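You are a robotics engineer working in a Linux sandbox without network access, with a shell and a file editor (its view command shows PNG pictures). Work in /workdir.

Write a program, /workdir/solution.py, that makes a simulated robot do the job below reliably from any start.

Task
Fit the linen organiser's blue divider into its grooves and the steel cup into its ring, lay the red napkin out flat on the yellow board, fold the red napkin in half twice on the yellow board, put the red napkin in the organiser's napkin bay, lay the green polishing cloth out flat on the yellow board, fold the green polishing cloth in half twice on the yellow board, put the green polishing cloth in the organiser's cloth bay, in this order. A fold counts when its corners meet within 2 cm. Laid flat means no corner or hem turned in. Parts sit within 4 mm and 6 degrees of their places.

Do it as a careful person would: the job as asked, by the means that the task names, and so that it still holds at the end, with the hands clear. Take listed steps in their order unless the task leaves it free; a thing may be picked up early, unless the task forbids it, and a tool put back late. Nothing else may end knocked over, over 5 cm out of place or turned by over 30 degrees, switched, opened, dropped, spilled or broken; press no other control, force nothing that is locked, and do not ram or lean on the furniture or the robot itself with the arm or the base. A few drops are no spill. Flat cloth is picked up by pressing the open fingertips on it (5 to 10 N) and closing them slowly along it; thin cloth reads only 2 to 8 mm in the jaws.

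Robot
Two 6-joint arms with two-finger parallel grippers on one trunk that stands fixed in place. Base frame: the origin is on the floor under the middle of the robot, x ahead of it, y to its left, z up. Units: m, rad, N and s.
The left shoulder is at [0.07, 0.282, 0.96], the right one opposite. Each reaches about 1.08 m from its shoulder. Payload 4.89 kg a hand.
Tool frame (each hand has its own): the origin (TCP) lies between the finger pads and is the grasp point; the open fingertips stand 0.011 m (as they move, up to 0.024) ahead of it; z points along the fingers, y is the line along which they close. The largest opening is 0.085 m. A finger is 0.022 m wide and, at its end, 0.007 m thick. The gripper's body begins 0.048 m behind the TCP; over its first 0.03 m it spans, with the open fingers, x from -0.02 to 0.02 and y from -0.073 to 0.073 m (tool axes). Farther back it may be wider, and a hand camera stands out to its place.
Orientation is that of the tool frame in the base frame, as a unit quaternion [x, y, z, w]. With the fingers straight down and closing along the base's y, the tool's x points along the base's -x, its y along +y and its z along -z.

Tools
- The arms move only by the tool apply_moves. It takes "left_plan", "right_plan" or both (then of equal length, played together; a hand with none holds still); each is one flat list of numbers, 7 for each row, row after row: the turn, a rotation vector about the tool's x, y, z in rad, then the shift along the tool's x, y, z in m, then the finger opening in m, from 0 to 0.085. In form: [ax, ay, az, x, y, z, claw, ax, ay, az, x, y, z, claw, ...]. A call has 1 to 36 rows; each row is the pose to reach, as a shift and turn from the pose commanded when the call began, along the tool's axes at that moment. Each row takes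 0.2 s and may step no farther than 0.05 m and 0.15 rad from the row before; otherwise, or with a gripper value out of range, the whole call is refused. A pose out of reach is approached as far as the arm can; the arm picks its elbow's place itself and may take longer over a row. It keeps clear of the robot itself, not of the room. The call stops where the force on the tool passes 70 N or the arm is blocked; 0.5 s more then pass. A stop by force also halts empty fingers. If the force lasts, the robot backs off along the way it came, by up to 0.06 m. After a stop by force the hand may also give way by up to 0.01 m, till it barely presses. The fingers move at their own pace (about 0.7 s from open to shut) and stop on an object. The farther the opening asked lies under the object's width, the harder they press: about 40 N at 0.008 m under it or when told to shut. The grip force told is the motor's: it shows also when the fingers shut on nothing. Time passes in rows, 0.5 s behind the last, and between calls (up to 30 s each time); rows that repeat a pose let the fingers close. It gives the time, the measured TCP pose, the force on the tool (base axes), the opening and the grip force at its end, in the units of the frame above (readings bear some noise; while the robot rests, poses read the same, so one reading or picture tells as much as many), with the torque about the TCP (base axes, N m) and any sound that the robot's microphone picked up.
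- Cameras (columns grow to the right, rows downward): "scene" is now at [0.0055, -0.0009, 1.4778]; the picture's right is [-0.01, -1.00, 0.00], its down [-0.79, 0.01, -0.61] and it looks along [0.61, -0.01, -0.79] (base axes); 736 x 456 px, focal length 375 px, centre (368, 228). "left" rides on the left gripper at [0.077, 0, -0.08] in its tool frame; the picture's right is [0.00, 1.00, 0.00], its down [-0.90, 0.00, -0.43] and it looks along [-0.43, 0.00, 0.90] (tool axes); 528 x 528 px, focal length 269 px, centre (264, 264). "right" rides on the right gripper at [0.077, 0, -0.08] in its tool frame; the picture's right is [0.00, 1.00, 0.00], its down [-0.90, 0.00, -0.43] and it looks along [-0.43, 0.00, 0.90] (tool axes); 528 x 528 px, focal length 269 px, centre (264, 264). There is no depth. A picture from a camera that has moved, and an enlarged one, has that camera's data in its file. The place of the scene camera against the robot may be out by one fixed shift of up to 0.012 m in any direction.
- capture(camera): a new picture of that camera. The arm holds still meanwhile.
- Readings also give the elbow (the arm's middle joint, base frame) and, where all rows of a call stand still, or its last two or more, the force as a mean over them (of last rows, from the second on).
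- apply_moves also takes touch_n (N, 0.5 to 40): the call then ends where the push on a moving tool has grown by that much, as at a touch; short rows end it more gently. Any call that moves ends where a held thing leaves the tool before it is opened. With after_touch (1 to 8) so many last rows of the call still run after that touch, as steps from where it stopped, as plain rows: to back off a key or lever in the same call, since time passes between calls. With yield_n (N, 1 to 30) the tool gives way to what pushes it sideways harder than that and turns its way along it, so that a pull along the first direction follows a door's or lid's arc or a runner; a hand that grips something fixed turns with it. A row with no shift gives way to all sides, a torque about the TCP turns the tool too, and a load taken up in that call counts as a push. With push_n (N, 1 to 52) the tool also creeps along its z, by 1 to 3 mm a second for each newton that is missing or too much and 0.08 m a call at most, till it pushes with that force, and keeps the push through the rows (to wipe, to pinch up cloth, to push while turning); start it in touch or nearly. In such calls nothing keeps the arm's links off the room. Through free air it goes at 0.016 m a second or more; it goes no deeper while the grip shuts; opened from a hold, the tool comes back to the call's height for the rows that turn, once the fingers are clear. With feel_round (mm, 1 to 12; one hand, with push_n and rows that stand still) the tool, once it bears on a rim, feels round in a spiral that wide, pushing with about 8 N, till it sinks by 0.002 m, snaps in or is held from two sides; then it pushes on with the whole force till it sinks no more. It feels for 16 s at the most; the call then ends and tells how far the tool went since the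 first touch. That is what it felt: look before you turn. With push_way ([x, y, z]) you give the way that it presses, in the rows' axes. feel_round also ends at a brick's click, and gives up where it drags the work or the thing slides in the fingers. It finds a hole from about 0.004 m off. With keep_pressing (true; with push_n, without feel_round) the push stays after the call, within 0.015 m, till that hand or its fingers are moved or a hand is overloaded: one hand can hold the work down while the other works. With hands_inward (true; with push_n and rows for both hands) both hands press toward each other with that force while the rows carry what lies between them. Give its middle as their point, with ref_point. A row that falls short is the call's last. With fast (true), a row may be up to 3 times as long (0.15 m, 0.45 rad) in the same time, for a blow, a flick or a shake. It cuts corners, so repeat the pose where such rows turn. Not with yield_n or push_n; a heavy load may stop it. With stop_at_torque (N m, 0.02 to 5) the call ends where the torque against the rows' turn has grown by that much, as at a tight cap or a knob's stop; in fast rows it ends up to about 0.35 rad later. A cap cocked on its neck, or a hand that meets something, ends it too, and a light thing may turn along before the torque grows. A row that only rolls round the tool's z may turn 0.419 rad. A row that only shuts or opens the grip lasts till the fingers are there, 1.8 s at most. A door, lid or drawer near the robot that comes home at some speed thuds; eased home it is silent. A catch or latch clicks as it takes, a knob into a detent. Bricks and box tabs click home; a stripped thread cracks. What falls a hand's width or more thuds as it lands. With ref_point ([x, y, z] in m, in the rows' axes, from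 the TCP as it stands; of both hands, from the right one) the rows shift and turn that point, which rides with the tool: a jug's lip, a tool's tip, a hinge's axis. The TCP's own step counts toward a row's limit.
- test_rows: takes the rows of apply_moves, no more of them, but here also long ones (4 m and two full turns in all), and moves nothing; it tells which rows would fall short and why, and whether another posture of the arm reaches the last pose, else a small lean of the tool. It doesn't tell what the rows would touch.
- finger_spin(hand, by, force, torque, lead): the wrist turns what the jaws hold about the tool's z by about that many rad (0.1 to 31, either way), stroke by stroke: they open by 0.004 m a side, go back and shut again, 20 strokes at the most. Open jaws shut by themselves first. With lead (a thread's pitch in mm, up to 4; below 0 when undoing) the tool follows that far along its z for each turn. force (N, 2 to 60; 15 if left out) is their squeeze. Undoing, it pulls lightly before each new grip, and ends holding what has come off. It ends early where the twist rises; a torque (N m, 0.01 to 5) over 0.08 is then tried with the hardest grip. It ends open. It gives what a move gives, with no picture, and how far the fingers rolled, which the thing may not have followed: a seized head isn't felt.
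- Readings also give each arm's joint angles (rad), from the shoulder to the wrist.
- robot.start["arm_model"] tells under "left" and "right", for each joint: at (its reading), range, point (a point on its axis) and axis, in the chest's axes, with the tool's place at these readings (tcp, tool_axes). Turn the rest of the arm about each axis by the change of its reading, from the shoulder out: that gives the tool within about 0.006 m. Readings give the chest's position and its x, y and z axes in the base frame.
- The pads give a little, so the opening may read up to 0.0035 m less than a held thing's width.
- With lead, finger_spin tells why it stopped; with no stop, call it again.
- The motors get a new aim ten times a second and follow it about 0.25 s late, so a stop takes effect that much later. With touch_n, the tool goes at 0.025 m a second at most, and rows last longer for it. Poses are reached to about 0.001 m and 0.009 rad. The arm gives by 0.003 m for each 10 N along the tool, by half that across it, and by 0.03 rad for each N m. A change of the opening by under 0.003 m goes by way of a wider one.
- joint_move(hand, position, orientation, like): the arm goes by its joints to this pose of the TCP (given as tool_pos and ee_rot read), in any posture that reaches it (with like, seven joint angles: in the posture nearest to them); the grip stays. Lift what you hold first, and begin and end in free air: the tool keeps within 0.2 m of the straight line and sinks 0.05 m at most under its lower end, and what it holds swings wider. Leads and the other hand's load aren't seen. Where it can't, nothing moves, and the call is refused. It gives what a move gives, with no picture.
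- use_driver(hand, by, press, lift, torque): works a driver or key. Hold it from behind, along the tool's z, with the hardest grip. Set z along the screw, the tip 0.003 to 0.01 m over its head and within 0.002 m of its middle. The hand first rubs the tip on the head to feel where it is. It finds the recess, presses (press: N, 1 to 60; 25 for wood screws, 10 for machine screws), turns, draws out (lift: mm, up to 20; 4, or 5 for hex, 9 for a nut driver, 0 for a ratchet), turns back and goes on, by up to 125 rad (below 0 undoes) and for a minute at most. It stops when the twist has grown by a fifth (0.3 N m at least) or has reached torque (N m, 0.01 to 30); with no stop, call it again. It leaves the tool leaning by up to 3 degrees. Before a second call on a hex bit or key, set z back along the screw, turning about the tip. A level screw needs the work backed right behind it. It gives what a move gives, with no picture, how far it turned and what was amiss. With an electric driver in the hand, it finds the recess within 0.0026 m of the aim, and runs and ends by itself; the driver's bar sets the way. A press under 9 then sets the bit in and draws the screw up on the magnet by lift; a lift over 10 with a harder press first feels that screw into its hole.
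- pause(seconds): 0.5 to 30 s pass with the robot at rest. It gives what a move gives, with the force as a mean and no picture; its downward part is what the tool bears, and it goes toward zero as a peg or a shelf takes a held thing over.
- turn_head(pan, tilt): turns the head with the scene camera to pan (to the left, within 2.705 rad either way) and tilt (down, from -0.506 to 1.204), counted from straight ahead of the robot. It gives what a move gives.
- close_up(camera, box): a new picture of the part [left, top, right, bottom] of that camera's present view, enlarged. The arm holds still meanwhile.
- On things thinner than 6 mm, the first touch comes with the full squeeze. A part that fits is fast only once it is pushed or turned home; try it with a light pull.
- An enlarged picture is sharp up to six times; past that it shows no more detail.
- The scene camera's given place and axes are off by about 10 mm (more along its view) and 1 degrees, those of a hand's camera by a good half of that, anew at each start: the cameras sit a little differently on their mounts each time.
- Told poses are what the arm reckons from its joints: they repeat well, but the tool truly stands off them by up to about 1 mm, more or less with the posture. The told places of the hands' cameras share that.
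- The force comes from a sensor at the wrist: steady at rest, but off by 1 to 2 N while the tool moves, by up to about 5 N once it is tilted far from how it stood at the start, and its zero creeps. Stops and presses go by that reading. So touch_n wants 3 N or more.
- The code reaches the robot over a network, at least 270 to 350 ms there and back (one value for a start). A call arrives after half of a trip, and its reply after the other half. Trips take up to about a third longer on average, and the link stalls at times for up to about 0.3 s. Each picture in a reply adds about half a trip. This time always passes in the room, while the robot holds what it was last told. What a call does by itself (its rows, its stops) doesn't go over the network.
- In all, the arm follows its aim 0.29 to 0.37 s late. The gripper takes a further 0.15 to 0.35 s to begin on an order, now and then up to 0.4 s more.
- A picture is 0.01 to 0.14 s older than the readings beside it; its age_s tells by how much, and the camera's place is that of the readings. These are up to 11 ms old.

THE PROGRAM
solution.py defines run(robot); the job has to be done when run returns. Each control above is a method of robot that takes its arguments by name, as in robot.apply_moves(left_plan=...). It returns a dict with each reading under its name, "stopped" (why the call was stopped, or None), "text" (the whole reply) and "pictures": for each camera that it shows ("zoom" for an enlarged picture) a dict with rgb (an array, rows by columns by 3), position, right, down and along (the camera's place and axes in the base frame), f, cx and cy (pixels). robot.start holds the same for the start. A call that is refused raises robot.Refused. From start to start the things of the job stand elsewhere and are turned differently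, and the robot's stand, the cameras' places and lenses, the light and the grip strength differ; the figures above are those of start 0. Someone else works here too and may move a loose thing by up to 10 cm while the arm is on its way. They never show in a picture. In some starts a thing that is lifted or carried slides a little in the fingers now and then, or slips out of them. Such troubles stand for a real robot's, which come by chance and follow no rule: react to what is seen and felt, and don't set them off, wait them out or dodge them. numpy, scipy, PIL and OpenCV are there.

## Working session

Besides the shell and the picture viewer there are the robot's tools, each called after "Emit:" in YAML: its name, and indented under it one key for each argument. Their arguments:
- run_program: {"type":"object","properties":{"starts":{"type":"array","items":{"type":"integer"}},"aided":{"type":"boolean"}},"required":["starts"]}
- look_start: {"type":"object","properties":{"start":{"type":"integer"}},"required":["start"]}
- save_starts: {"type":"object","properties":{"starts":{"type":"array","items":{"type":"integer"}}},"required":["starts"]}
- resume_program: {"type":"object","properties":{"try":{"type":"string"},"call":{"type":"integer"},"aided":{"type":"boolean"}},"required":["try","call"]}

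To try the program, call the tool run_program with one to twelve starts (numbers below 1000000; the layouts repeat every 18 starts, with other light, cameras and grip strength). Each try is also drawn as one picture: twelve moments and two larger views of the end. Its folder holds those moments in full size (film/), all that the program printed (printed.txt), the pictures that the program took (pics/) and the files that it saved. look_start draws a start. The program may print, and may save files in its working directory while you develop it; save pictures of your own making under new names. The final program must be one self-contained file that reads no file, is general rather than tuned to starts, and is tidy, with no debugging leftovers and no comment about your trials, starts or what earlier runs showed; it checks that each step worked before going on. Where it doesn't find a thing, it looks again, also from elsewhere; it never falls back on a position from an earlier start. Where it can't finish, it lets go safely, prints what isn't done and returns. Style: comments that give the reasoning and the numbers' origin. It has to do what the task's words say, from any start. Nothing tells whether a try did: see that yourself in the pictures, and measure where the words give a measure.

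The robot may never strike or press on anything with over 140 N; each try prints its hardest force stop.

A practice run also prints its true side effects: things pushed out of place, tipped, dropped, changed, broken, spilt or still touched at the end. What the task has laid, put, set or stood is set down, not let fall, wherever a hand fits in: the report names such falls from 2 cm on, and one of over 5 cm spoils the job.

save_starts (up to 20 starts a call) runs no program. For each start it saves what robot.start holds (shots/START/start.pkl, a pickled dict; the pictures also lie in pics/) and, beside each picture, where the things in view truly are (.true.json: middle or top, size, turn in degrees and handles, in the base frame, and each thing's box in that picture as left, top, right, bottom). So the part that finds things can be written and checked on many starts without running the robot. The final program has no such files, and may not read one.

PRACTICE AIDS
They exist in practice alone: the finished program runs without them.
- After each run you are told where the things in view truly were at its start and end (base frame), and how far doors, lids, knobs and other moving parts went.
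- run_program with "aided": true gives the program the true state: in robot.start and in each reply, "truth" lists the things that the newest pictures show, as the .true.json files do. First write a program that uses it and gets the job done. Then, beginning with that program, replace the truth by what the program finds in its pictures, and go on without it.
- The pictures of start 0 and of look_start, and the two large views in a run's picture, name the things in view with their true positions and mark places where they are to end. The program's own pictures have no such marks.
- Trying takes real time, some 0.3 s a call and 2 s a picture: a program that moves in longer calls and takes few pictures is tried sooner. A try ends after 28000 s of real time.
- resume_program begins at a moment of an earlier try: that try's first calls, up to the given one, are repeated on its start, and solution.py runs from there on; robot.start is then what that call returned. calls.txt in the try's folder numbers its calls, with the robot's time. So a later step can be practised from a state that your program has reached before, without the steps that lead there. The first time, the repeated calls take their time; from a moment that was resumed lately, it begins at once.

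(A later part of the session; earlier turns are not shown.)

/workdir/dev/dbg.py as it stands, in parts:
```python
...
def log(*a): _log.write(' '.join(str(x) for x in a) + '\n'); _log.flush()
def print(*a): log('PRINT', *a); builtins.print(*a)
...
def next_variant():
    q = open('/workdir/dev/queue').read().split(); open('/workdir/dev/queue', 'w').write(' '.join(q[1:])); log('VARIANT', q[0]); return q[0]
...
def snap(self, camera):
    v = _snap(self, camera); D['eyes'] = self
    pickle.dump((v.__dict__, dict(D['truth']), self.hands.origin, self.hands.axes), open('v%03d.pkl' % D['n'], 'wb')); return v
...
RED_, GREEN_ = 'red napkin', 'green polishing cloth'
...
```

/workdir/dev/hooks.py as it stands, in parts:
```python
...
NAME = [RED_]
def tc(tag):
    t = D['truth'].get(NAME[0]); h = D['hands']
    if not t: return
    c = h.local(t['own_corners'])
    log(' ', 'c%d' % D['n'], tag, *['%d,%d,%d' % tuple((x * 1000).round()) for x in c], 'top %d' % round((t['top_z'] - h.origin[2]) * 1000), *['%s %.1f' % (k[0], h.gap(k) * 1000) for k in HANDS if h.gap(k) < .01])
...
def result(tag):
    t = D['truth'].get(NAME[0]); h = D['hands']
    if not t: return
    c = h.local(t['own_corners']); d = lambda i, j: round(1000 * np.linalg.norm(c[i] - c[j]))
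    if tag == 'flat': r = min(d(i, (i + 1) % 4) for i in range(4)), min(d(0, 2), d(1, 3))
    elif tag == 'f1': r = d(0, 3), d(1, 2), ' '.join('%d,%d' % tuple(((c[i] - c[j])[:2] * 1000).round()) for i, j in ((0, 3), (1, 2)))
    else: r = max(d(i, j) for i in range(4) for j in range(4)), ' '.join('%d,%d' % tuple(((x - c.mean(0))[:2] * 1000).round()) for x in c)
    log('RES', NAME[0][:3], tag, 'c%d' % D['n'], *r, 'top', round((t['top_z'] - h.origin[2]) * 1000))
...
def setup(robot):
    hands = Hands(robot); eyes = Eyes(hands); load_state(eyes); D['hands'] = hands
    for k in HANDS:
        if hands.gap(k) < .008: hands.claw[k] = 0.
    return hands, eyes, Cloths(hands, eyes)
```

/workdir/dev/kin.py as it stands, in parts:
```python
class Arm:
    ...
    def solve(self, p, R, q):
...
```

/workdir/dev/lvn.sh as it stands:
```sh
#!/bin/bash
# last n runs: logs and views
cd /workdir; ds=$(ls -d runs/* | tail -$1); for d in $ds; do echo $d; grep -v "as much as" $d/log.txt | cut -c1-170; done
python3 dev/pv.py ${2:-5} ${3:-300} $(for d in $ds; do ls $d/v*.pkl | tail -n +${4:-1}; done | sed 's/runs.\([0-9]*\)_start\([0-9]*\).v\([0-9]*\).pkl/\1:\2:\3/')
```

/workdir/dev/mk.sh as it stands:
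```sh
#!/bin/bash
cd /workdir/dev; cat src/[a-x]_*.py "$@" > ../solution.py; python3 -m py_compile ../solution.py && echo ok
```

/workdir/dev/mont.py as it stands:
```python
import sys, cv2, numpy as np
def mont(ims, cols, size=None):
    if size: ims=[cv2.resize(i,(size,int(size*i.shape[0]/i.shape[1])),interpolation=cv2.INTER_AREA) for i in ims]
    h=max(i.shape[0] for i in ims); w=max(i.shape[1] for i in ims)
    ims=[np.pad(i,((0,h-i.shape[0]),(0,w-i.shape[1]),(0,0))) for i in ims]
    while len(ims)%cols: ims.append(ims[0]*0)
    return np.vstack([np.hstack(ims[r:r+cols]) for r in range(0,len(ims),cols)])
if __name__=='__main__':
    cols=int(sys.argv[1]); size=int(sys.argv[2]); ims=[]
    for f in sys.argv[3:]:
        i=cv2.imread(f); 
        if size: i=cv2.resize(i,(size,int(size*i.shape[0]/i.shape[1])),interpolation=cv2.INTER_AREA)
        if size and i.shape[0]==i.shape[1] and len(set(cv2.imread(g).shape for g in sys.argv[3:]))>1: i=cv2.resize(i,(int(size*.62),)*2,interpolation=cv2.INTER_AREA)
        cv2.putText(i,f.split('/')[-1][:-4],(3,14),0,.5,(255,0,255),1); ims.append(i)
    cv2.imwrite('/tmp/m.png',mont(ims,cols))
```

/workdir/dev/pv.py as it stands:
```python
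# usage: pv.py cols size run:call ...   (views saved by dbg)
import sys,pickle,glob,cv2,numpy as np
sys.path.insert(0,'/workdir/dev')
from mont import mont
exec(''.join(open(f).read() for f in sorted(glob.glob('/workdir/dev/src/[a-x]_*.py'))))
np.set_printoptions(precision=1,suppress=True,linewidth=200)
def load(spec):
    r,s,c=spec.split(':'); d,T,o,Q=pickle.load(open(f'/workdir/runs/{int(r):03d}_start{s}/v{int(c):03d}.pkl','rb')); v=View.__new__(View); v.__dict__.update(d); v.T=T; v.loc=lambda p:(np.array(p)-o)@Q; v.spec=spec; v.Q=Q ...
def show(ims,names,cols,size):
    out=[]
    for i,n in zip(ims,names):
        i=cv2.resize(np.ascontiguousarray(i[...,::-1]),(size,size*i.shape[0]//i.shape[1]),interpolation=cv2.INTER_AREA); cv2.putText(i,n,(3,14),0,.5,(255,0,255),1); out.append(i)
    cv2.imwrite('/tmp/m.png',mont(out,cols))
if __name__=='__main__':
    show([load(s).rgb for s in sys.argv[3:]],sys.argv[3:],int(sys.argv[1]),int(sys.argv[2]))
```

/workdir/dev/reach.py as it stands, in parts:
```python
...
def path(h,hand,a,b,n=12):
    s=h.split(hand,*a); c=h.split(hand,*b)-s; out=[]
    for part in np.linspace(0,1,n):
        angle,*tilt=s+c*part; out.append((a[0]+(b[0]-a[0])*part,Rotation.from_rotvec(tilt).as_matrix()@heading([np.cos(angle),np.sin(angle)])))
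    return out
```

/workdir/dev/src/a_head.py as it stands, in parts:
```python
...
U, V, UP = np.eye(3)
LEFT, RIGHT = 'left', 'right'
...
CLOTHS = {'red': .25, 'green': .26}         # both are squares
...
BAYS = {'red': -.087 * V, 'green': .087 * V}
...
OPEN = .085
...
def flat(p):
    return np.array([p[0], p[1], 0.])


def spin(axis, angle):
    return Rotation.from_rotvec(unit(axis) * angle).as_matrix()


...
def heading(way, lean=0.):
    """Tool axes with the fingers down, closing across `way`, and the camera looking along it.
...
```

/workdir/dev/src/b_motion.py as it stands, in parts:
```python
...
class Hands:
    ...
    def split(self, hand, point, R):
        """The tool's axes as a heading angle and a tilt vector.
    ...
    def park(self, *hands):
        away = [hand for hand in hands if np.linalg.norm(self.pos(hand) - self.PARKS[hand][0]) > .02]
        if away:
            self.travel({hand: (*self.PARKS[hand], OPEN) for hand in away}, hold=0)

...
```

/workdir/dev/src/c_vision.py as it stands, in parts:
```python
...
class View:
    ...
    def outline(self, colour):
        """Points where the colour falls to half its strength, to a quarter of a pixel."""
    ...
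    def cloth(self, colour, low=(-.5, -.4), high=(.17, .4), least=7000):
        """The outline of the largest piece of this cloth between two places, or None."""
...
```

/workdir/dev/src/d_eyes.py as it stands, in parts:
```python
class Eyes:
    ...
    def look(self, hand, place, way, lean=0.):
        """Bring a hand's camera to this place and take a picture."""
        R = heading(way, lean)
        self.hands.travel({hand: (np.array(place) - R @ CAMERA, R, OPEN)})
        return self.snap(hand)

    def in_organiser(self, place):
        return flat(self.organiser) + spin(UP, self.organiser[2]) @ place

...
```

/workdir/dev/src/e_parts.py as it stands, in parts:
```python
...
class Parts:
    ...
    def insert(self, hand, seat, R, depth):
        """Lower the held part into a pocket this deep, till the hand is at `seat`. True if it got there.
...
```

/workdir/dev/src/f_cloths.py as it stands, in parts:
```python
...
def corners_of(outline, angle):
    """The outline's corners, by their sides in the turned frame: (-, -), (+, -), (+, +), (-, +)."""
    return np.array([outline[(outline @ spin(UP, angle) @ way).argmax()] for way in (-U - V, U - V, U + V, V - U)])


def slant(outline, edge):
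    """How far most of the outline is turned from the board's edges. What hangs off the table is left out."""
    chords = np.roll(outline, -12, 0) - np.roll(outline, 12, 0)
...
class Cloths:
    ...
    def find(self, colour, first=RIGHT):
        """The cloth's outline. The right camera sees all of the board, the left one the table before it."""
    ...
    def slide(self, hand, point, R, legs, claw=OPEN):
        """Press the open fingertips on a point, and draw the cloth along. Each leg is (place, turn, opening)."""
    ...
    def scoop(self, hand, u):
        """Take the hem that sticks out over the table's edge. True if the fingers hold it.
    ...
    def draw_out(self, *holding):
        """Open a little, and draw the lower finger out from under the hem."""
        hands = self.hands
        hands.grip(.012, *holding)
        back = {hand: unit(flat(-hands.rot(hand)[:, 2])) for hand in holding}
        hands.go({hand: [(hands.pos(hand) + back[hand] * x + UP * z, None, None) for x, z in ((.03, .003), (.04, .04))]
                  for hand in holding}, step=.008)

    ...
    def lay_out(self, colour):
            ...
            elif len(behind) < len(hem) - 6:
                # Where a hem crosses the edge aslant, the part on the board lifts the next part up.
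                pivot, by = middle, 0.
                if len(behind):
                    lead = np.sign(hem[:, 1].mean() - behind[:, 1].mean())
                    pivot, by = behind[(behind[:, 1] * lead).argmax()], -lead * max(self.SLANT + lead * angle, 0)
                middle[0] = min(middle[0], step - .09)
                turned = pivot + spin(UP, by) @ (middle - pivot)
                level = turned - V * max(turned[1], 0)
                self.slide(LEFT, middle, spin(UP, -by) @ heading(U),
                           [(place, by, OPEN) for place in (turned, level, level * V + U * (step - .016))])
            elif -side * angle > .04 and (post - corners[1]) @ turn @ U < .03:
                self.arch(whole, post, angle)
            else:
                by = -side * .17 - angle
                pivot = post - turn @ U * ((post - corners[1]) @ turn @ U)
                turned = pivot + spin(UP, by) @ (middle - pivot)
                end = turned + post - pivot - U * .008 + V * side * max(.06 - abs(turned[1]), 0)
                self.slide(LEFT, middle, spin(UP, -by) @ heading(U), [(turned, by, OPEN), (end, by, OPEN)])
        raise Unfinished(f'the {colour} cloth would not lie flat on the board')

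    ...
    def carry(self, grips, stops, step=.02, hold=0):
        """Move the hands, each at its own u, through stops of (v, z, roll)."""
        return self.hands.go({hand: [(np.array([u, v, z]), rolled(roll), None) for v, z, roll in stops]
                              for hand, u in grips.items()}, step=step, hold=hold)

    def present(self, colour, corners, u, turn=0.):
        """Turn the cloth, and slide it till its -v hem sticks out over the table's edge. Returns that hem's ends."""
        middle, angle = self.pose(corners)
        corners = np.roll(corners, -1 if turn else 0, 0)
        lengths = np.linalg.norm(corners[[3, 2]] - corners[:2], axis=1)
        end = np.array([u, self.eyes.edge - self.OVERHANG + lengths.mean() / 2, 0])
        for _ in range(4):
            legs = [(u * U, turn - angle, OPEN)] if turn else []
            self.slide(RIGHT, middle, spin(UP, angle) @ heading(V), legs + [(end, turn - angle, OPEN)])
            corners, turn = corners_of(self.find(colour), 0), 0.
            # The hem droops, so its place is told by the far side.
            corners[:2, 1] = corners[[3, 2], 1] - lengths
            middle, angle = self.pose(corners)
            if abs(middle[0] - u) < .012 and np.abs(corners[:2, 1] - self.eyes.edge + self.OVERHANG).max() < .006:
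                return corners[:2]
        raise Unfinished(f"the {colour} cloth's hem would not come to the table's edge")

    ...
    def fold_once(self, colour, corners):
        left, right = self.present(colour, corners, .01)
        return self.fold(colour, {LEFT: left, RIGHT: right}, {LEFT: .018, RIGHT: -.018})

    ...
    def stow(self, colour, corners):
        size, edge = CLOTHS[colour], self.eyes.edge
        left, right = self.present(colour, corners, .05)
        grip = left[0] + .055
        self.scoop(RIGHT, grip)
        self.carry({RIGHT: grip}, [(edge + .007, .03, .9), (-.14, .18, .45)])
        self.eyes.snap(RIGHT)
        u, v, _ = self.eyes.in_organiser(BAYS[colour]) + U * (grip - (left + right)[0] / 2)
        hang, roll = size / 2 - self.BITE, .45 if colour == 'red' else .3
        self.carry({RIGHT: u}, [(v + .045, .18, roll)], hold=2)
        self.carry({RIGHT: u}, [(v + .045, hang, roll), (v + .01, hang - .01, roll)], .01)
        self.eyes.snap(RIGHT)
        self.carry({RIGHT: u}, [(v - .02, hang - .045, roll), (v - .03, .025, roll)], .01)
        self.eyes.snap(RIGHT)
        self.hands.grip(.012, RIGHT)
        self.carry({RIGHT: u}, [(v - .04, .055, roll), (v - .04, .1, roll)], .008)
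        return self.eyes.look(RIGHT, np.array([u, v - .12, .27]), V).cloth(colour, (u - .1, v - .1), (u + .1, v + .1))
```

```bash
cd /workdir/dev; python3 - <<'EOF'
p='src/f_cloths.py'; s=open(p).read()
s=s.replace("""            if abs(middle[0] - u) < .012 and np.abs(corners[:2, 1] - self.eyes.edge + self.OVERHANG).max() < .006:
                return corners[:2]""","""            misses = corners[:2, 1] - self.eyes.edge + self.OVERHANG
            if abs(middle[0] - u) < .012 and abs(misses.mean()) < .005 and np.abs(misses).max() < .009:
                return corners""")
s=s.replace("left, right = self.present(colour, corners, .01)","left, right = self.present(colour, corners, .01)[:2]")
s=s.replace("left, right = self.present(colour, corners, .05)","left, right = self.present(colour, corners, .05)[:2]")
open(p,'w').write(s)
EOF
cat > x17.py <<'EOF'
def arc_fold(self, colour, corners, flat_=.8, last=-.9, inset=.055):
    hands, eyes, edge = self.hands, self.eyes, self.eyes.edge
    corners = self.present(colour, corners, -.05, -np.pi / 2)
    hands.park(RIGHT)
    grip = corners[0, 0] + inset
    self.scoop(LEFT, grip)
    start, end = edge - .003, corners[3, 1] - self.BITE
    angles = np.linspace(.3, 2.6, 9)
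    stops = [((start + end) / 2 - (end - start) / 2 * np.cos(a), flat_ * (end - start) / 2 * np.sin(a), np.interp(a, (.3, 2.6), (1, last))) for a in angles]
    self.carry({LEFT: grip}, stops[:5], .015); tc('apex'); eyes.snap(LEFT)
    self.carry({LEFT: grip}, stops[5:], .015, 1); tc('near'); eyes.snap(LEFT)
    self.carry({LEFT: grip + corners[3, 0] - corners[0, 0]}, [(end, .019, last)], .01, 1); tc('down')
    self.draw_out(LEFT)
    return corners_of(self.find(colour), 0)
def run(robot):
    hands, eyes, cl = setup(robot)
    try:
        colour, *a = next_variant().split(',')
        NAME[0] = RED_ if colour == 'red' else GREEN_
        corners = arc_fold(cl, colour, corners_of(cl.find(colour), 0), *map(float, a)); result('f2')
    except Exception: log(traceback.format_exc()[-400:])
EOF
echo "red,.8,-.9 green,.8,-.9 red,.8,-.9 green,.8,-.9" > queue; ./mk.sh dbg.py hooks.py x17.py
```

```text
ok
```

Emit:
resume_program:
  try: "055_start144"
  call: 153
  aided: true

```text
start 144: the program ran to its end; ended at 424 s after 24 calls; force stops 0; side effects: none; picture: runs/056_start144/film.png
truly, at the start (base frame, m): divider middle [0.856, 0.049, 0.773], turned -47.0 degrees; straw cup middle [0.77, 0.16, 0.775], turned 129.0 degrees; red napkin middle [0.476, 0.061, 0.739], its own corners [[0.304, 0.094, 0.717], [0.448, -0.091, 0.698], [0.644, 0.02, 0.747], [0.512, 0.231, 0.741]], 100% lying open; yellow board top [0.721, -0.081, 0.744], turned -45.0 degrees; organiser's napkin bay top [0.87, -0.3, 0.745], turned -45.0 degrees; green polishing cloth middle [0.612, 0.219, 0.739], its own corners [[0.43, 0.203, 0.715], [0.611, 0.035, 0.745], [0.792, 0.225, 0.741], [0.616, 0.388, 0.709]], 100% lying open; organiser's cloth bay top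 [0.993, -0.177, 0.745], turned -45.0 degrees
truly, at the end (base frame, m): divider middle [0.933, -0.238, 0.772], turned -45.0 degrees; straw cup middle [0.951, -0.053, 0.78], turned 118.0 degrees; red napkin middle [0.678, -0.046, 0.749], its own corners [[0.68, 0.04, 0.746], [0.675, 0.038, 0.746], [0.672, 0.034, 0.749], [0.682, 0.033, 0.745]], 27% lying open; yellow board top [0.721, -0.081, 0.744], turned -45.0 degrees; organiser's napkin bay top [0.87, -0.299, 0.745], turned -45.0 degrees; green polishing cloth middle [0.611, 0.218, 0.738], its own corners [[0.431, 0.201, 0.713], [0.61, 0.034, 0.741], [0.791, 0.224, 0.741], [0.615, 0.388, 0.71]], 99% lying open; organiser's cloth bay top [0.993, -0.176, 0.745], turned -45.0 degrees; divider rest middle [0.856, 0.05, 0.75], turned -47.0 degrees; linen organiser middle [0.911, -0.217, 0.757], turned -45.0 degrees; valve spring middle [1.004, 0.099, 0.763], turned 135.0 degrees
```

Emit:
resume_program:
  try: "055_start144"
  call: 254
  aided: true

```text
start 144: the program ran to its end; ended at 687 s after 24 calls; force stops 0; side effects: none; picture: runs/057_start144/film.png
truly, at the start (base frame, m): divider middle [0.856, 0.049, 0.773], turned -47.0 degrees; straw cup middle [0.77, 0.16, 0.775], turned 129.0 degrees; red napkin middle [0.476, 0.061, 0.739], its own corners [[0.304, 0.094, 0.717], [0.448, -0.091, 0.698], [0.644, 0.02, 0.747], [0.512, 0.231, 0.741]], 100% lying open; yellow board top [0.721, -0.081, 0.744], turned -45.0 degrees; organiser's napkin bay top [0.87, -0.3, 0.745], turned -45.0 degrees; green polishing cloth middle [0.612, 0.219, 0.739], its own corners [[0.43, 0.203, 0.715], [0.611, 0.035, 0.745], [0.792, 0.225, 0.741], [0.616, 0.388, 0.709]], 100% lying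 open; organiser's cloth bay top [0.993, -0.177, 0.745], turned -45.0 degrees
truly, at the end (base frame, m): divider middle [0.933, -0.238, 0.772], turned -45.0 degrees; straw cup middle [0.951, -0.053, 0.78], turned 118.0 degrees; red napkin middle [0.862, -0.313, 0.75], its own corners [[0.771, -0.318, 0.758], [0.787, -0.297, 0.752], [0.79, -0.303, 0.753], [0.782, -0.329, 0.755]], 29% lying open; yellow board top [0.721, -0.081, 0.744], turned -45.0 degrees; organiser's napkin bay top [0.87, -0.299, 0.745], turned -45.0 degrees; green polishing cloth middle [0.682, -0.043, 0.75], its own corners [[0.679, 0.045, 0.746], [0.681, 0.044, 0.748], [0.675, 0.043, 0.749], [0.687, 0.039, 0.745]], 27% lying open; organiser's cloth bay top [0.993, -0.176, 0.745], turned -45.0 degrees; divider rest middle [0.856, 0.05, 0.75], turned -47.0 degrees; linen organiser middle [0.911, -0.217, 0.757], turned -45.0 degrees; valve spring middle [1.004, 0.099, 0.763], turned 135.0 degrees
```

```bash
cd /workdir; sed -i 's/grep -v "as much as" $d\/log.txt/grep -av "as much as\\| present " $d\/log.txt/' dev/lvn.sh; dev/lvn.sh 2 5 320 2
```

```text
runs/056_start144
VARIANT red,.8,-.9
     seen -112,-63 135,-62 143,67 -114,63
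  c7 slide -114,55,1 -116,-192,-6 -114,-191,-11 -109,55,1 top 14
     seen -111,-189 9,-196 10,55 -114,53
  c14 scoop -114,53,1 -116,-194,2 -113,-195,1 -109,54,1 top 14 l 2.3
  c15 apex -114,53,2 -116,-83,96 -113,-91,98 -109,52,1 top 105 l 2.0
  c17 near -115,55,2 -106,47,28 -112,37,45 -109,52,1 top 56 l 2.0
  c19 down -115,57,1 -118,50,15 -117,45,29 -110,53,1 top 31 l 2.0
  c21 draw_out -116,56,2 -118,51,2 -117,46,5 -109,52,1 top 25
     seen -121,-69 7,-62 4,64 -114,56
RES red f2 c24 11 -1,5 -3,0 -2,-5 6,1 top 25
runs/057_start144
VARIANT green,.8,-.9
     seen -113,-66 140,-65 147,62 -117,66
  c7 slide -120,59,2 -113,-196,-6 -116,-194,-10 -111,64,1 top 17
     seen -114,-205 23,-197 8,65 -118,58
  c14 scoop -119,55,2 -111,-199,4 -114,-199,2 -111,59,1 top 18 l 3.2
  c15 apex -119,55,2 -112,-74,104 -116,-85,102 -111,59,1 top 106 l 2.9
  c17 near -120,57,2 -106,52,40 -113,45,47 -111,59,1 top 63 l 2.9
  c19 down -120,59,2 -116,59,20 -120,52,30 -110,60,1 top 36 l 2.9
  c21 draw_out -120,59,2 -118,60,4 -121,55,5 -110,60,1 top 27
     seen -122,-65 10,-57 -4,77 -117,58
RES gre f2 c24 13 -3,1 -1,1 -4,-4 7,2 top 27
```

View /tmp/m.png

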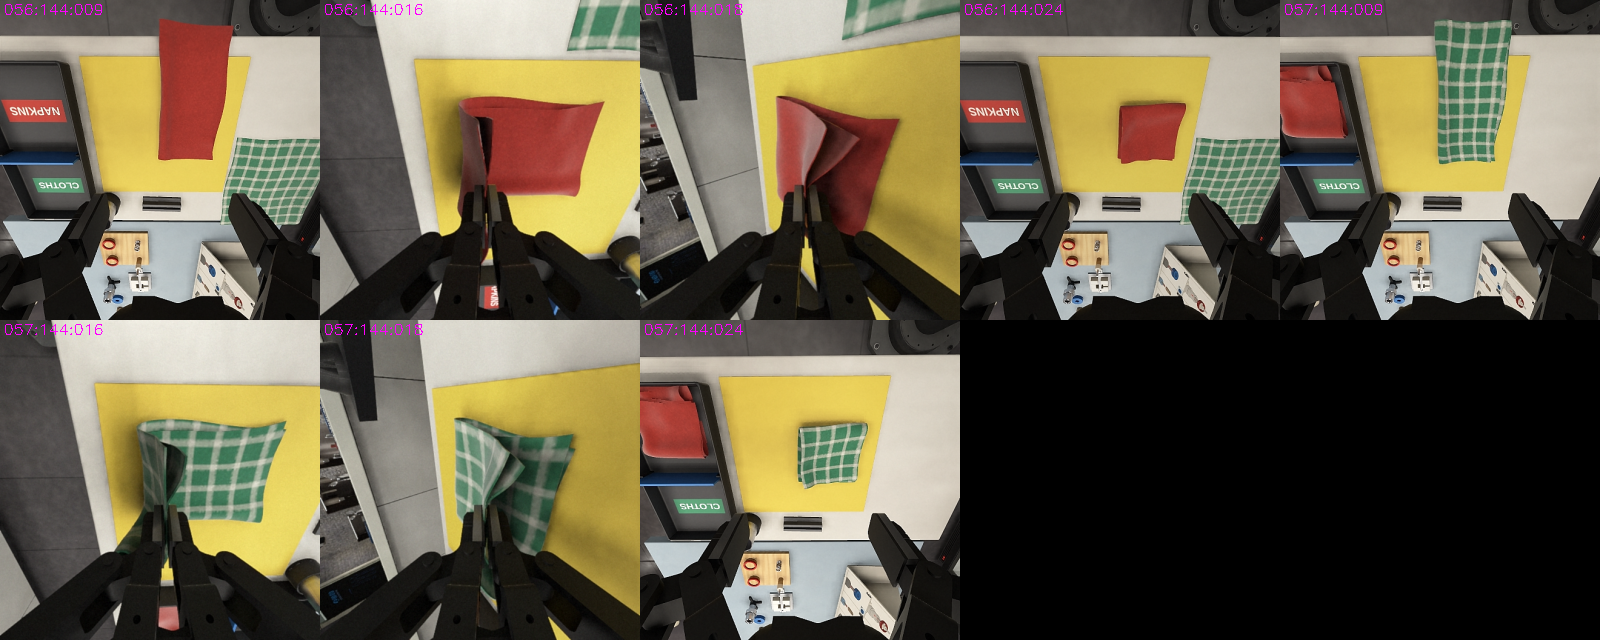

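```bash
cd /workdir/dev; cat > /tmp/k1.py <<'EOF'
import sys; sys.path.insert(0,'/workdir/dev')
from pv import *
import re
def sharp(outline, angle):
    out=[]; R=spin(UP,angle)
    for way in (-U - V, U - V, U + V, V - U):
        i=(outline@R@way).argmax(); d=np.linalg.norm(outline-outline[i],axis=1)
        near=(outline[(d>.006)&(d<.03)]-outline[i])@R
        a=np.abs(near[:,0])>np.abs(near[:,1])
        if a.sum()<5 or (~a).sum()<5: out.append(outline[i]); continue
        p=np.polyfit(near[a,0],near[a,1],1); q=np.polyfit(near[~a,1],near[~a,0],1)
        out.append(outline[i]+R@flat(np.linalg.solve([[-p[0],1],[1,-q[0]]],[p[1],q[1]])))
    return np.array(out)
E={}
for d in sorted(glob.glob('/workdir/runs/05[5-7]_*')):
    run,start=map(int,re.findall(r'(\d+)_start(\d+)',d)[0])
    if start==149: continue
    for f in sorted(glob.glob(d+'/v*.pkl')):
        c=int(f[-7:-4])
        if run==55 and c<110: continue
        v=load(f'{run}:{start}:{c}')
        for colour,n in (('red','red napkin'),('green','green polishing cloth')):
            t=v.T.get(n)
            if not t: continue
            T=v.loc(t['own_corners'])
            if t['lies_open']<90 and t['lies_open']>1 or np.abs(T[:,0]).max()>.15 or T[:,1].max()>.145: continue
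            high=T[:,2].max()>.05
            if not high and (np.linalg.norm(T[0]-T[2])<.3 or v.place[2]<.3): continue
            o=v.cloth(colour) if not high else v.cloth(colour,(-.16,-.12),(.16,.02),2000)
            if o is None: continue
            for name,C in (('raw',corners_of(o,0)),('fit',sharp(o,0))):
                for k,w in enumerate((-U - V, U - V, U + V, V - U)):
                    if high and k!=(0 if v.camera==LEFT else 1): continue
                    j=np.linalg.norm(T-C[k],axis=1).argmin(); e=C[k]-T[j]
                    if T[j,1]>-.146 and np.linalg.norm(e)<.02: E.setdefault((colour,'mid' if high else 'flat',name,k),[]).append((e*w)[:2]*1000)
for k in sorted(E): a=np.array(E[k]); print(k,len(a),a.mean(0),a.std(0))
EOF
python3 /tmp/k1.py
```

```text
('green', 'flat', 'fit', 0) 4 [-2.4 -2.1] [1.1 0.8]
('green', 'flat', 'fit', 1) 4 [-1.7 -2. ] [0.4 1.6]
('green', 'flat', 'fit', 2) 11 [-1.6 -1.8] [0.7 2.3]
('green', 'flat', 'fit', 3) 11 [-1.8 -1.5] [1.3 1.6]
('green', 'flat', 'raw', 0) 4 [-3.1 -1.7] [0.7 0.5]
('green', 'flat', 'raw', 1) 4 [-1.6 -2.9] [1.5 1.6]
('green', 'flat', 'raw', 2) 11 [-3.7 -1.7] [0.9 1.4]
('green', 'flat', 'raw', 3) 11 [-2.9 -3.5] [1.  1.7]
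('green', 'mid', 'fit', 0) 3 [-1.7 -0.7] [0.7 0.3]
('green', 'mid', 'fit', 1) 3 [-1.3 -1.3] [0.6 0.9]
('green', 'mid', 'raw', 0) 3 [-2.5 -0.3] [0.8 0.5]
('green', 'mid', 'raw', 1) 3 [-0.9 -2.3] [0.5 0.7]
('red', 'flat', 'fit', 0) 6 [-0.7 -0.3] [0.6 0.7]
('red', 'flat', 'fit', 1) 9 [-0.5  0.1] [0.4 1. ]
('red', 'flat', 'fit', 2) 18 [-0.1 -0.5] [0.7 1.4]
('red', 'flat', 'fit', 3) 18 [-1.3 -0.4] [3.2 1.1]
('red', 'flat', 'raw', 0) 6 [-2.2 -1.1] [0.5 0.6]
('red', 'flat', 'raw', 1) 9 [-0.9 -1.7] [0.7 1.4]
('red', 'flat', 'raw', 2) 18 [-1.6 -1. ] [1.1 1.1]
('red', 'flat', 'raw', 3) 18 [-2.2 -2.1] [3.2 1.2]
('red', 'mid', 'fit', 0) 4 [-0.6  0.3] [0.4 0.6]
('red', 'mid', 'fit', 1) 4 [-0.5 -0.3] [0.9 0.9]
('red', 'mid', 'raw', 0) 4 [-2.2  0.5] [0.8 0.6]
('red', 'mid', 'raw', 1) 4 [-0.1 -1.5] [0.9 0.9]
```

```bash
cd /workdir/dev; python3 - <<'EOF'
p='src/f_cloths.py'; s=open(p).read()
s=s.replace('''    """The outline's corners, by their sides in the turned frame: (-, -), (+, -), (+, +), (-, +)."""
    return np.array([outline[(outline @ spin(UP, angle) @ way).argmax()] for way in (-U - V, U - V, U + V, V - U)])''',
'''    """The outline's corners, by their sides in the turned frame: (-, -), (+, -), (+, +), (-, +).

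    Blur rounds a corner off by about a pixel, 2 mm, which is added again.
    """
    ways = np.array([-U - V, U - V, U + V, V - U]) @ spin(UP, angle).T
    return outline[(outline @ ways.T).argmax(0)] + ways * .002''')
open(p,'w').write(s)
EOF
cat > x18.py <<'EOF'
def stow(self, colour, corners, turn=1, inset=.055, back=.035, low=.022):
    hands, eyes, edge = self.hands, self.eyes, self.eyes.edge
    left, right = self.present(colour, corners, .03, np.pi / 2 * turn)[:2]
    grip = left[0] + inset
    self.scoop(RIGHT, grip)
    self.carry({RIGHT: grip}, [(edge + .007, .03, .9), (-.14, .18, .7)])
    u, v, _ = self.eyes.in_organiser(BAYS[colour]) + U * (grip - (left + right)[0] / 2)
    hang = CLOTHS[colour] / 2 - self.BITE
    self.carry({RIGHT: u}, [(v + .025, .18, .7)], hold=2); tc('hover')
    self.carry({RIGHT: u}, [(v + .025, hang, .7)], .01); tc('touch'); eyes.snap(RIGHT)
    self.carry({RIGHT: u}, [(v - .005, hang - .02, .55), (v - .028, .055, .4), (v - back, low, .3)], .01, 1); tc('down'); eyes.snap(RIGHT)
    hands.grip(.012, RIGHT)
    self.carry({RIGHT: u}, [(v - back - .008, .055, .3), (v - back - .008, .1, .3)], .008)
    return eyes.look(RIGHT, np.array([u - .02, v - .15, .27]), V, .2).cloth(colour, (u - .1, v - .1), (u + .1, v + .1))
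def run(robot):
    hands, eyes, cl = setup(robot)
    try:
        colour, *a = next_variant().split(',')
        NAME[0] = RED_ if colour == 'red' else GREEN_
        corners = stow(cl, colour, corners_of(cl.find(colour), 0), *map(float, a)); result('bay')
    except Exception: log(traceback.format_exc()[-400:])
EOF
echo "red,1 green,1" > queue; ./mk.sh dbg.py hooks.py x18.py
```

```text
ok
```

Emit:
resume_program:
  try: "056_start144"
  call: 24
  aided: true

```text
start 144: the program ran to its end; ended at 89 s after 13 calls; force stops 0; side effects: red napkin on the floor; picture: runs/058_start144/film.png
truly, at the start (base frame, m): divider middle [0.856, 0.049, 0.773], turned -47.0 degrees; straw cup middle [0.77, 0.16, 0.775], turned 129.0 degrees; red napkin middle [0.476, 0.061, 0.739], its own corners [[0.304, 0.094, 0.717], [0.448, -0.091, 0.698], [0.644, 0.02, 0.747], [0.512, 0.231, 0.741]], 100% lying open; yellow board top [0.721, -0.081, 0.744], turned -45.0 degrees; organiser's napkin bay top [0.87, -0.3, 0.745], turned -45.0 degrees; green polishing cloth middle [0.612, 0.219, 0.739], its own corners [[0.43, 0.203, 0.715], [0.611, 0.035, 0.745], [0.792, 0.225, 0.741], [0.616, 0.388, 0.709]], 100% lying open; organiser's cloth bay top [0.993, -0.177, 0.745], turned -45.0 degrees
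truly, at the end (base frame, m): divider middle [0.856, 0.049, 0.773], turned -47.0 degrees; straw cup middle [0.77, 0.16, 0.775], turned 129.0 degrees; red napkin middle [0.634, -0.236, 0.008], its own corners [[0.681, -0.267, 0.001], [0.77, -0.294, 0.005], [0.581, -0.343, 0.001], [0.528, -0.112, 0.001]], 54% lying open; yellow board top [0.721, -0.081, 0.744], turned -45.0 degrees; organiser's napkin bay top [0.87, -0.3, 0.745], turned -45.0 degrees; green polishing cloth middle [0.612, 0.219, 0.738], its own corners [[0.43, 0.202, 0.715], [0.611, 0.035, 0.741], [0.792, 0.225, 0.741], [0.616, 0.388, 0.709]], 100% lying open; organiser's cloth bay top [0.993, -0.177, 0.745], turned -45.0 degrees; divider rest middle [0.856, 0.049, 0.75], turned -47.0 degrees; linen organiser middle [0.91, -0.217, 0.757], turned -45.0 degrees
```

```bash
cd /workdir; head -3 runs/056_start144/calls.txt; tail -3 runs/056_start144/calls.txt; tail -2 runs/057_start144/calls.txt; echo "red,1 green,1" > dev/queue
```

```text
1 0.2 s capture
2 4.0 s apply_moves
3 5.3 s turn_head
175 420.6 s apply_moves
176 423.6 s apply_moves
177 423.9 s capture
277 686.7 s apply_moves
278 687.0 s capture
```

Emit:
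resume_program:
  try: "056_start144"
  call: 177
  aided: true

```text
start 144: the program ran to its end; ended at 484 s after 23 calls; force stops 0; side effects: none; picture: runs/059_start144/film.png
truly, at the start (base frame, m): divider middle [0.856, 0.049, 0.773], turned -47.0 degrees; straw cup middle [0.77, 0.16, 0.775], turned 129.0 degrees; red napkin middle [0.476, 0.061, 0.739], its own corners [[0.304, 0.094, 0.717], [0.448, -0.091, 0.698], [0.644, 0.02, 0.747], [0.512, 0.231, 0.741]], 100% lying open; yellow board top [0.721, -0.081, 0.744], turned -45.0 degrees; organiser's napkin bay top [0.87, -0.3, 0.745], turned -45.0 degrees; green polishing cloth middle [0.612, 0.219, 0.739], its own corners [[0.43, 0.203, 0.715], [0.611, 0.035, 0.745], [0.792, 0.225, 0.741], [0.616, 0.388, 0.709]], 100% lying open; organiser's cloth bay top [0.993, -0.177, 0.745], turned -45.0 degrees
truly, at the end (base frame, m): divider middle [0.933, -0.238, 0.772], turned -45.0 degrees; straw cup middle [0.951, -0.053, 0.78], turned 118.0 degrees; red napkin middle [0.863, -0.308, 0.749], its own corners [[0.777, -0.3, 0.747], [0.778, -0.305, 0.747], [0.784, -0.311, 0.749], [0.783, -0.304, 0.746]], 28% lying open; yellow board top [0.721, -0.081, 0.744], turned -45.0 degrees; organiser's napkin bay top [0.87, -0.299, 0.745], turned -45.0 degrees; green polishing cloth middle [0.611, 0.218, 0.738], its own corners [[0.431, 0.201, 0.713], [0.61, 0.034, 0.741], [0.791, 0.224, 0.741], [0.615, 0.388, 0.71]], 99% lying open; organiser's cloth bay top [0.993, -0.176, 0.745], turned -45.0 degrees; linen organiser middle [0.911, -0.217, 0.757], turned -45.0 degrees; divider rest middle [0.856, 0.05, 0.75], turned -47.0 degrees
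```

Emit:
resume_program:
  try: "057_start144"
  call: 278
  aided: true

```text
start 144: the program ran to its end; ended at 759 s after 29 calls; force stops 0; side effects: none; picture: runs/060_start144/film.png
truly, at the start (base frame, m): divider middle [0.856, 0.049, 0.773], turned -47.0 degrees; straw cup middle [0.77, 0.16, 0.775], turned 129.0 degrees; red napkin middle [0.476, 0.061, 0.739], its own corners [[0.304, 0.094, 0.717], [0.448, -0.091, 0.698], [0.644, 0.02, 0.747], [0.512, 0.231, 0.741]], 100% lying open; yellow board top [0.721, -0.081, 0.744], turned -45.0 degrees; organiser's napkin bay top [0.87, -0.3, 0.745], turned -45.0 degrees; green polishing cloth middle [0.612, 0.219, 0.739], its own corners [[0.43, 0.203, 0.715], [0.611, 0.035, 0.745], [0.792, 0.225, 0.741], [0.616, 0.388, 0.709]], 100% lying open; organiser's cloth bay top [0.993, -0.177, 0.745], turned -45.0 degrees
truly, at the end (base frame, m): divider middle [0.933, -0.238, 0.772], turned -45.0 degrees; straw cup middle [0.951, -0.053, 0.78], turned 118.0 degrees; red napkin middle [0.862, -0.313, 0.75], its own corners [[0.771, -0.318, 0.758], [0.787, -0.297, 0.752], [0.79, -0.303, 0.753], [0.782, -0.329, 0.755]], 29% lying open; yellow board top [0.721, -0.081, 0.744], turned -45.0 degrees; organiser's napkin bay top [0.87, -0.299, 0.745], turned -45.0 degrees; green polishing cloth middle [0.986, -0.181, 0.749], its own corners [[0.895, -0.178, 0.748], [0.901, -0.168, 0.75], [0.903, -0.175, 0.751], [0.901, -0.175, 0.746]], 27% lying open; organiser's cloth bay top [0.993, -0.176, 0.745], turned -45.0 degrees; linen organiser middle [0.911, -0.217, 0.757], turned -45.0 degrees; divider rest middle [0.856, 0.05, 0.75], turned -47.0 degrees; chamber seal middle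 [1.064, 0.039, 0.761], turned 135.0 degrees; valve spring middle [1.004, 0.099, 0.763], turned 135.0 degrees; drying board middle [1.064, 0.095, 0.756], turned 45.0 degrees; chamber seal middle [1.121, 0.095, 0.761], turned 135.0 degrees; plunger middle [1.061, 0.156, 0.777], turned 135.0 degrees
```

```bash
cd /workdir; dev/lvn.sh 2 4 400 2
```

```text
runs/059_start144
VARIANT red,1
     seen -124,-70 9,-64 5,66 -120,53
  c7 slide -33,-189,-4 -28,-194,-4 -23,-193,-2 -29,-184,-4 top 21
     seen -27,-193 93,-200 101,-72 -30,-68
  c13 scoop -32,-194,1 -27,-197,5 -23,-196,10 -28,-188,-3 top 24 r 4.0
  c15 hover 194,-38,186 199,-41,191 203,-35,195 199,-33,181 top 202 r 3.2
  c16 touch 193,-38,111 198,-38,116 202,-33,120 199,-32,106 top 128 r 3.2
  c18 down 194,-96,32 200,-93,40 204,-86,41 203,-97,26 top 47 r 3.2
RES red bay c23 13 -6,1 -2,-2 7,-2 1,2 top 24
runs/060_start144
VARIANT green,1
     seen -122,-68 13,-57 -1,79 -118,61
  c7 slide -29,-193,-4 -30,-192,-3 -25,-195,-2 -30,-183,-4 top 23
     seen -35,-195 108,-204 106,-71 -28,-67
  c13 slide -36,-195,-6 -37,-195,-4 -31,-199,-3 -37,-186,-5 top 23
     seen -41,-198 102,-205 101,-76 -35,-72
  c19 scoop -37,-199,7 -36,-198,9 -31,-199,15 -36,-190,-1 top 23 r 5.2
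  c21 hover 193,131,192 194,132,193 199,134,200 195,133,180 top 204 r 4.0
  c22 touch 193,131,123 193,133,124 198,135,132 195,133,111 top 135 r 4.0
  c24 down 192,78,38 192,81,38 199,94,48 198,68,25 top 48 r 4.0
RES gre bay c29 12 -1,-6 -4,5 3,1 1,0 top 22
```

View /tmp/m.png

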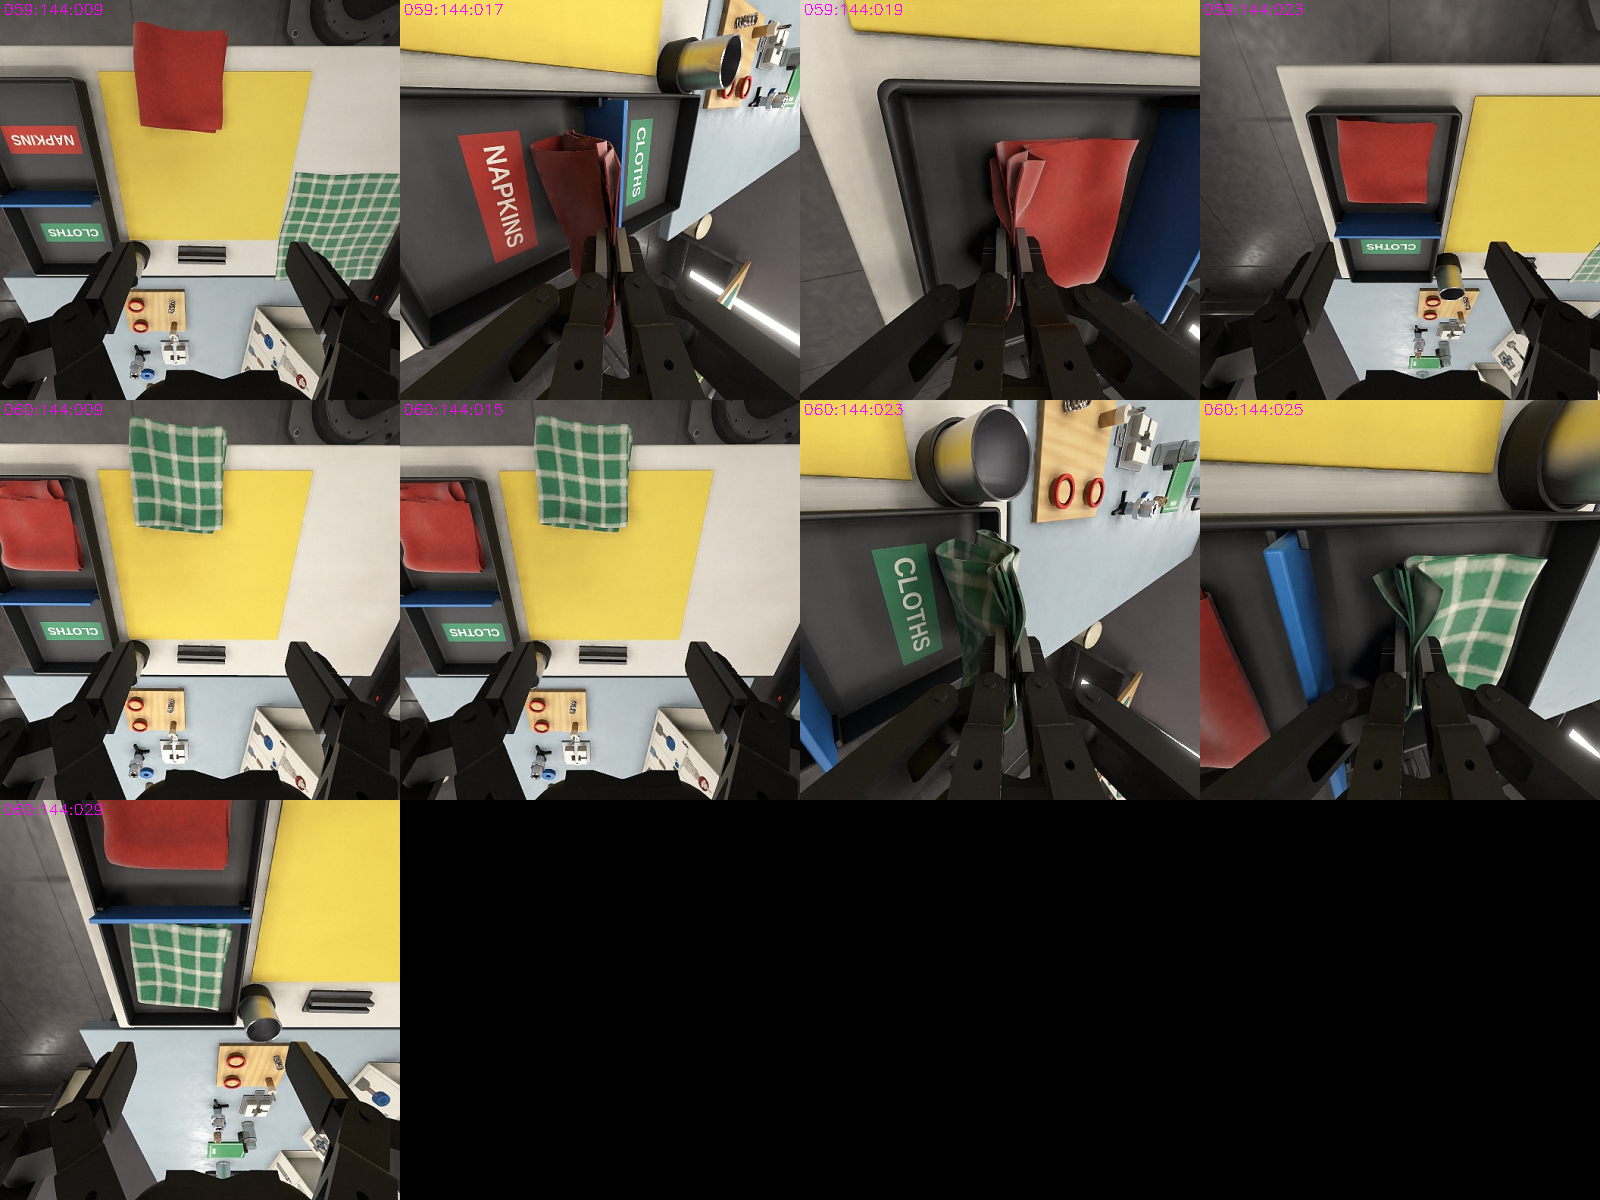

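```bash
cd /workdir/dev; grep -a -A22 "RES parts" ../runs/055_start157/log.txt | cut -c1-130; python3 pv.py 4 380 $(ls ../runs/055_start157/v1[0-3]*.pkl | sed 's/.*v\([0-9]*\).pkl/55:157:\1/' | tail -n +2)
python3 - <<'EOF'
from pv import *
import re
for d in sorted(glob.glob('/workdir/runs/0*')):
    run,start=map(int,re.findall(r'(\d+)_start(\d+)',d)[0])
    if run not in (22,29,38,48,55): continue
    last={}
    for f in sorted(glob.glob(d+'/v*.pkl')):
        T=pickle.load(open(f,'rb'))[1]; c=int(f[-7:-4])
        for n,t in T.items():
            p=np.array(t.get('centre') or t['top'])
            if n in last and np.linalg.norm(p-last[n])>.012 and (c<41 or n in("organiser's napkin bay",'yellow board')) and 'seal' not in n and 'spring' not in n: print(run,start,c,n,((p-last[n])*1000).round())
            last[n]=p
EOF
```

```text
RES parts c102
     seen -410,-191 -171,-178 -152,30 -391,29
  c108 slide -389,-187,-83 -148,-189,-43 -186,28,-2 -409,-14,-37 top 2
     seen -397,-179 -158,-174 -188,19 -394,-9
  c115 slide -351,-189,-115 -116,-186,-38 -189,21,-1 -414,-57,-28 top 4
 272 c115 arch [-152.0,-147.0,0.0] 0.1542 -> None
     seen -381,-181 -133,-174 -191,16 -397,-49
  c121 slide -246,-184,-121 -31,-183,-13 -84,-4,2 -321,-62,-2 top 29
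     seen -279,-180 -63,-175 -86,-5 -318,-63
  c127 slide -104,-173,-2 142,-129,2 128,88,2 -121,79,2 top 23
     seen -101,-171 140,-129 126,86 -120,75
  c134 slide -125,-130,2 122,-115,2 127,116,2 -122,122,2 top 16
     seen -125,-128 119,-116 125,113 -121,119
RES red flat c136 231 340 top 16
  c140 slide -115,-198,-20 134,-185,-4 131,49,2 -116,46,2 top 17
     seen -106,-193 131,-183 128,48 -115,42
  c146 slide -118,-197,-24 130,-191,-12 133,42,2 -114,43,2 top 15
     seen -108,-189 125,-185 130,41 -114,40
  c152 slide -118,-197,-20 130,-192,-12 135,44,2 -112,44,2 top 14
     seen -110,-191 124,-187 133,41 -111,42
  c158 slide -118,-197,-21 130,-192,-13 135,44,2 -112,44,2 top 14
     seen -109,-191 124,-187 133,42 -112,41
RES .last['clock'], D['n']), name, *[s for s in map(fmt, a) if s != '.'], '->', fmt(r)); return r
22 100 39 divider [  60. -293.   39.]
22 102 40 divider [  67. -299.   39.]
22 103 40 divider [  73. -304.   36.]
38 127 40 divider [  65. -288.   38.]
```

View /tmp/m.png

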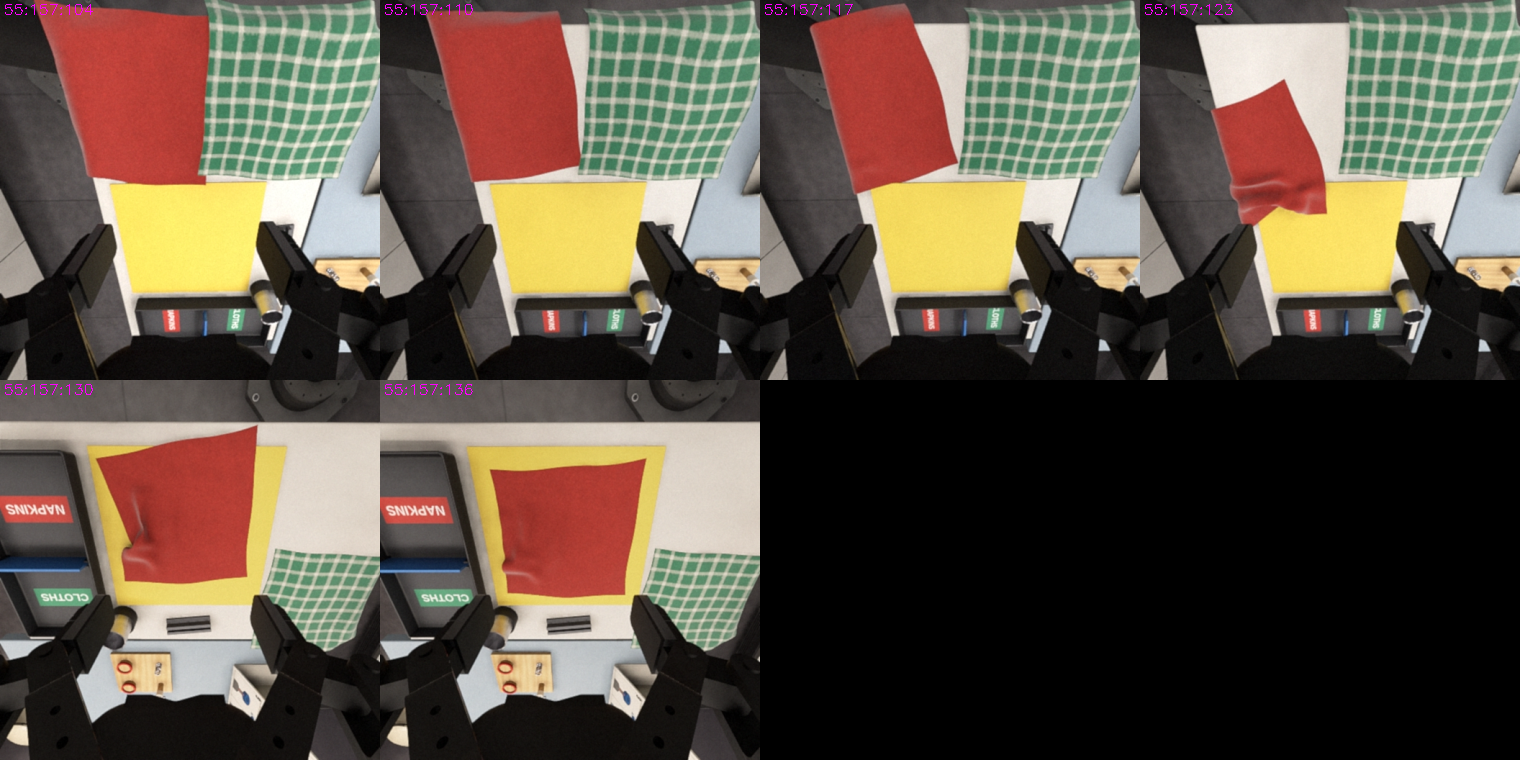

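```bash
cd /workdir/dev; python3 - <<'EOF'
p='src/f_cloths.py'; s=open(p).read()
old=s[s.index("                level = turned - V * max(turned[1], 0)"):s.index("            elif -side * angle > .04")]
new='''                level = turned - V * max(turned[1], 0)
                # Rubbed to and fro along the edge, the hem has little friction left to hold it back.
                strokes = np.linspace(level[0], step - .016, 2 * int((step - level[0]) / .009) + 1)
                zigzag = [np.array([u, level[1] - .02 * (i % 2), 0]) for i, u in enumerate(strokes)]
                self.slide(LEFT, middle, spin(UP, -by) @ heading(U), [(place, by, OPEN) for place in [turned] + zigzag])
'''
s=s.replace(old,new)
open(p,'w').write(s)
EOF
cat x13.py; ./mk.sh dbg.py hooks.py x13.py
```

```text
trace(Cloths, 'arch')
def run(robot):
    hands, eyes, cl = setup(robot)
    try:
        hands.park(*HANDS)
        cl.lay_out('red'); result('flat'); tcloth(GREEN_)
    except Exception: log(traceback.format_exc()[-400:])
ok
```

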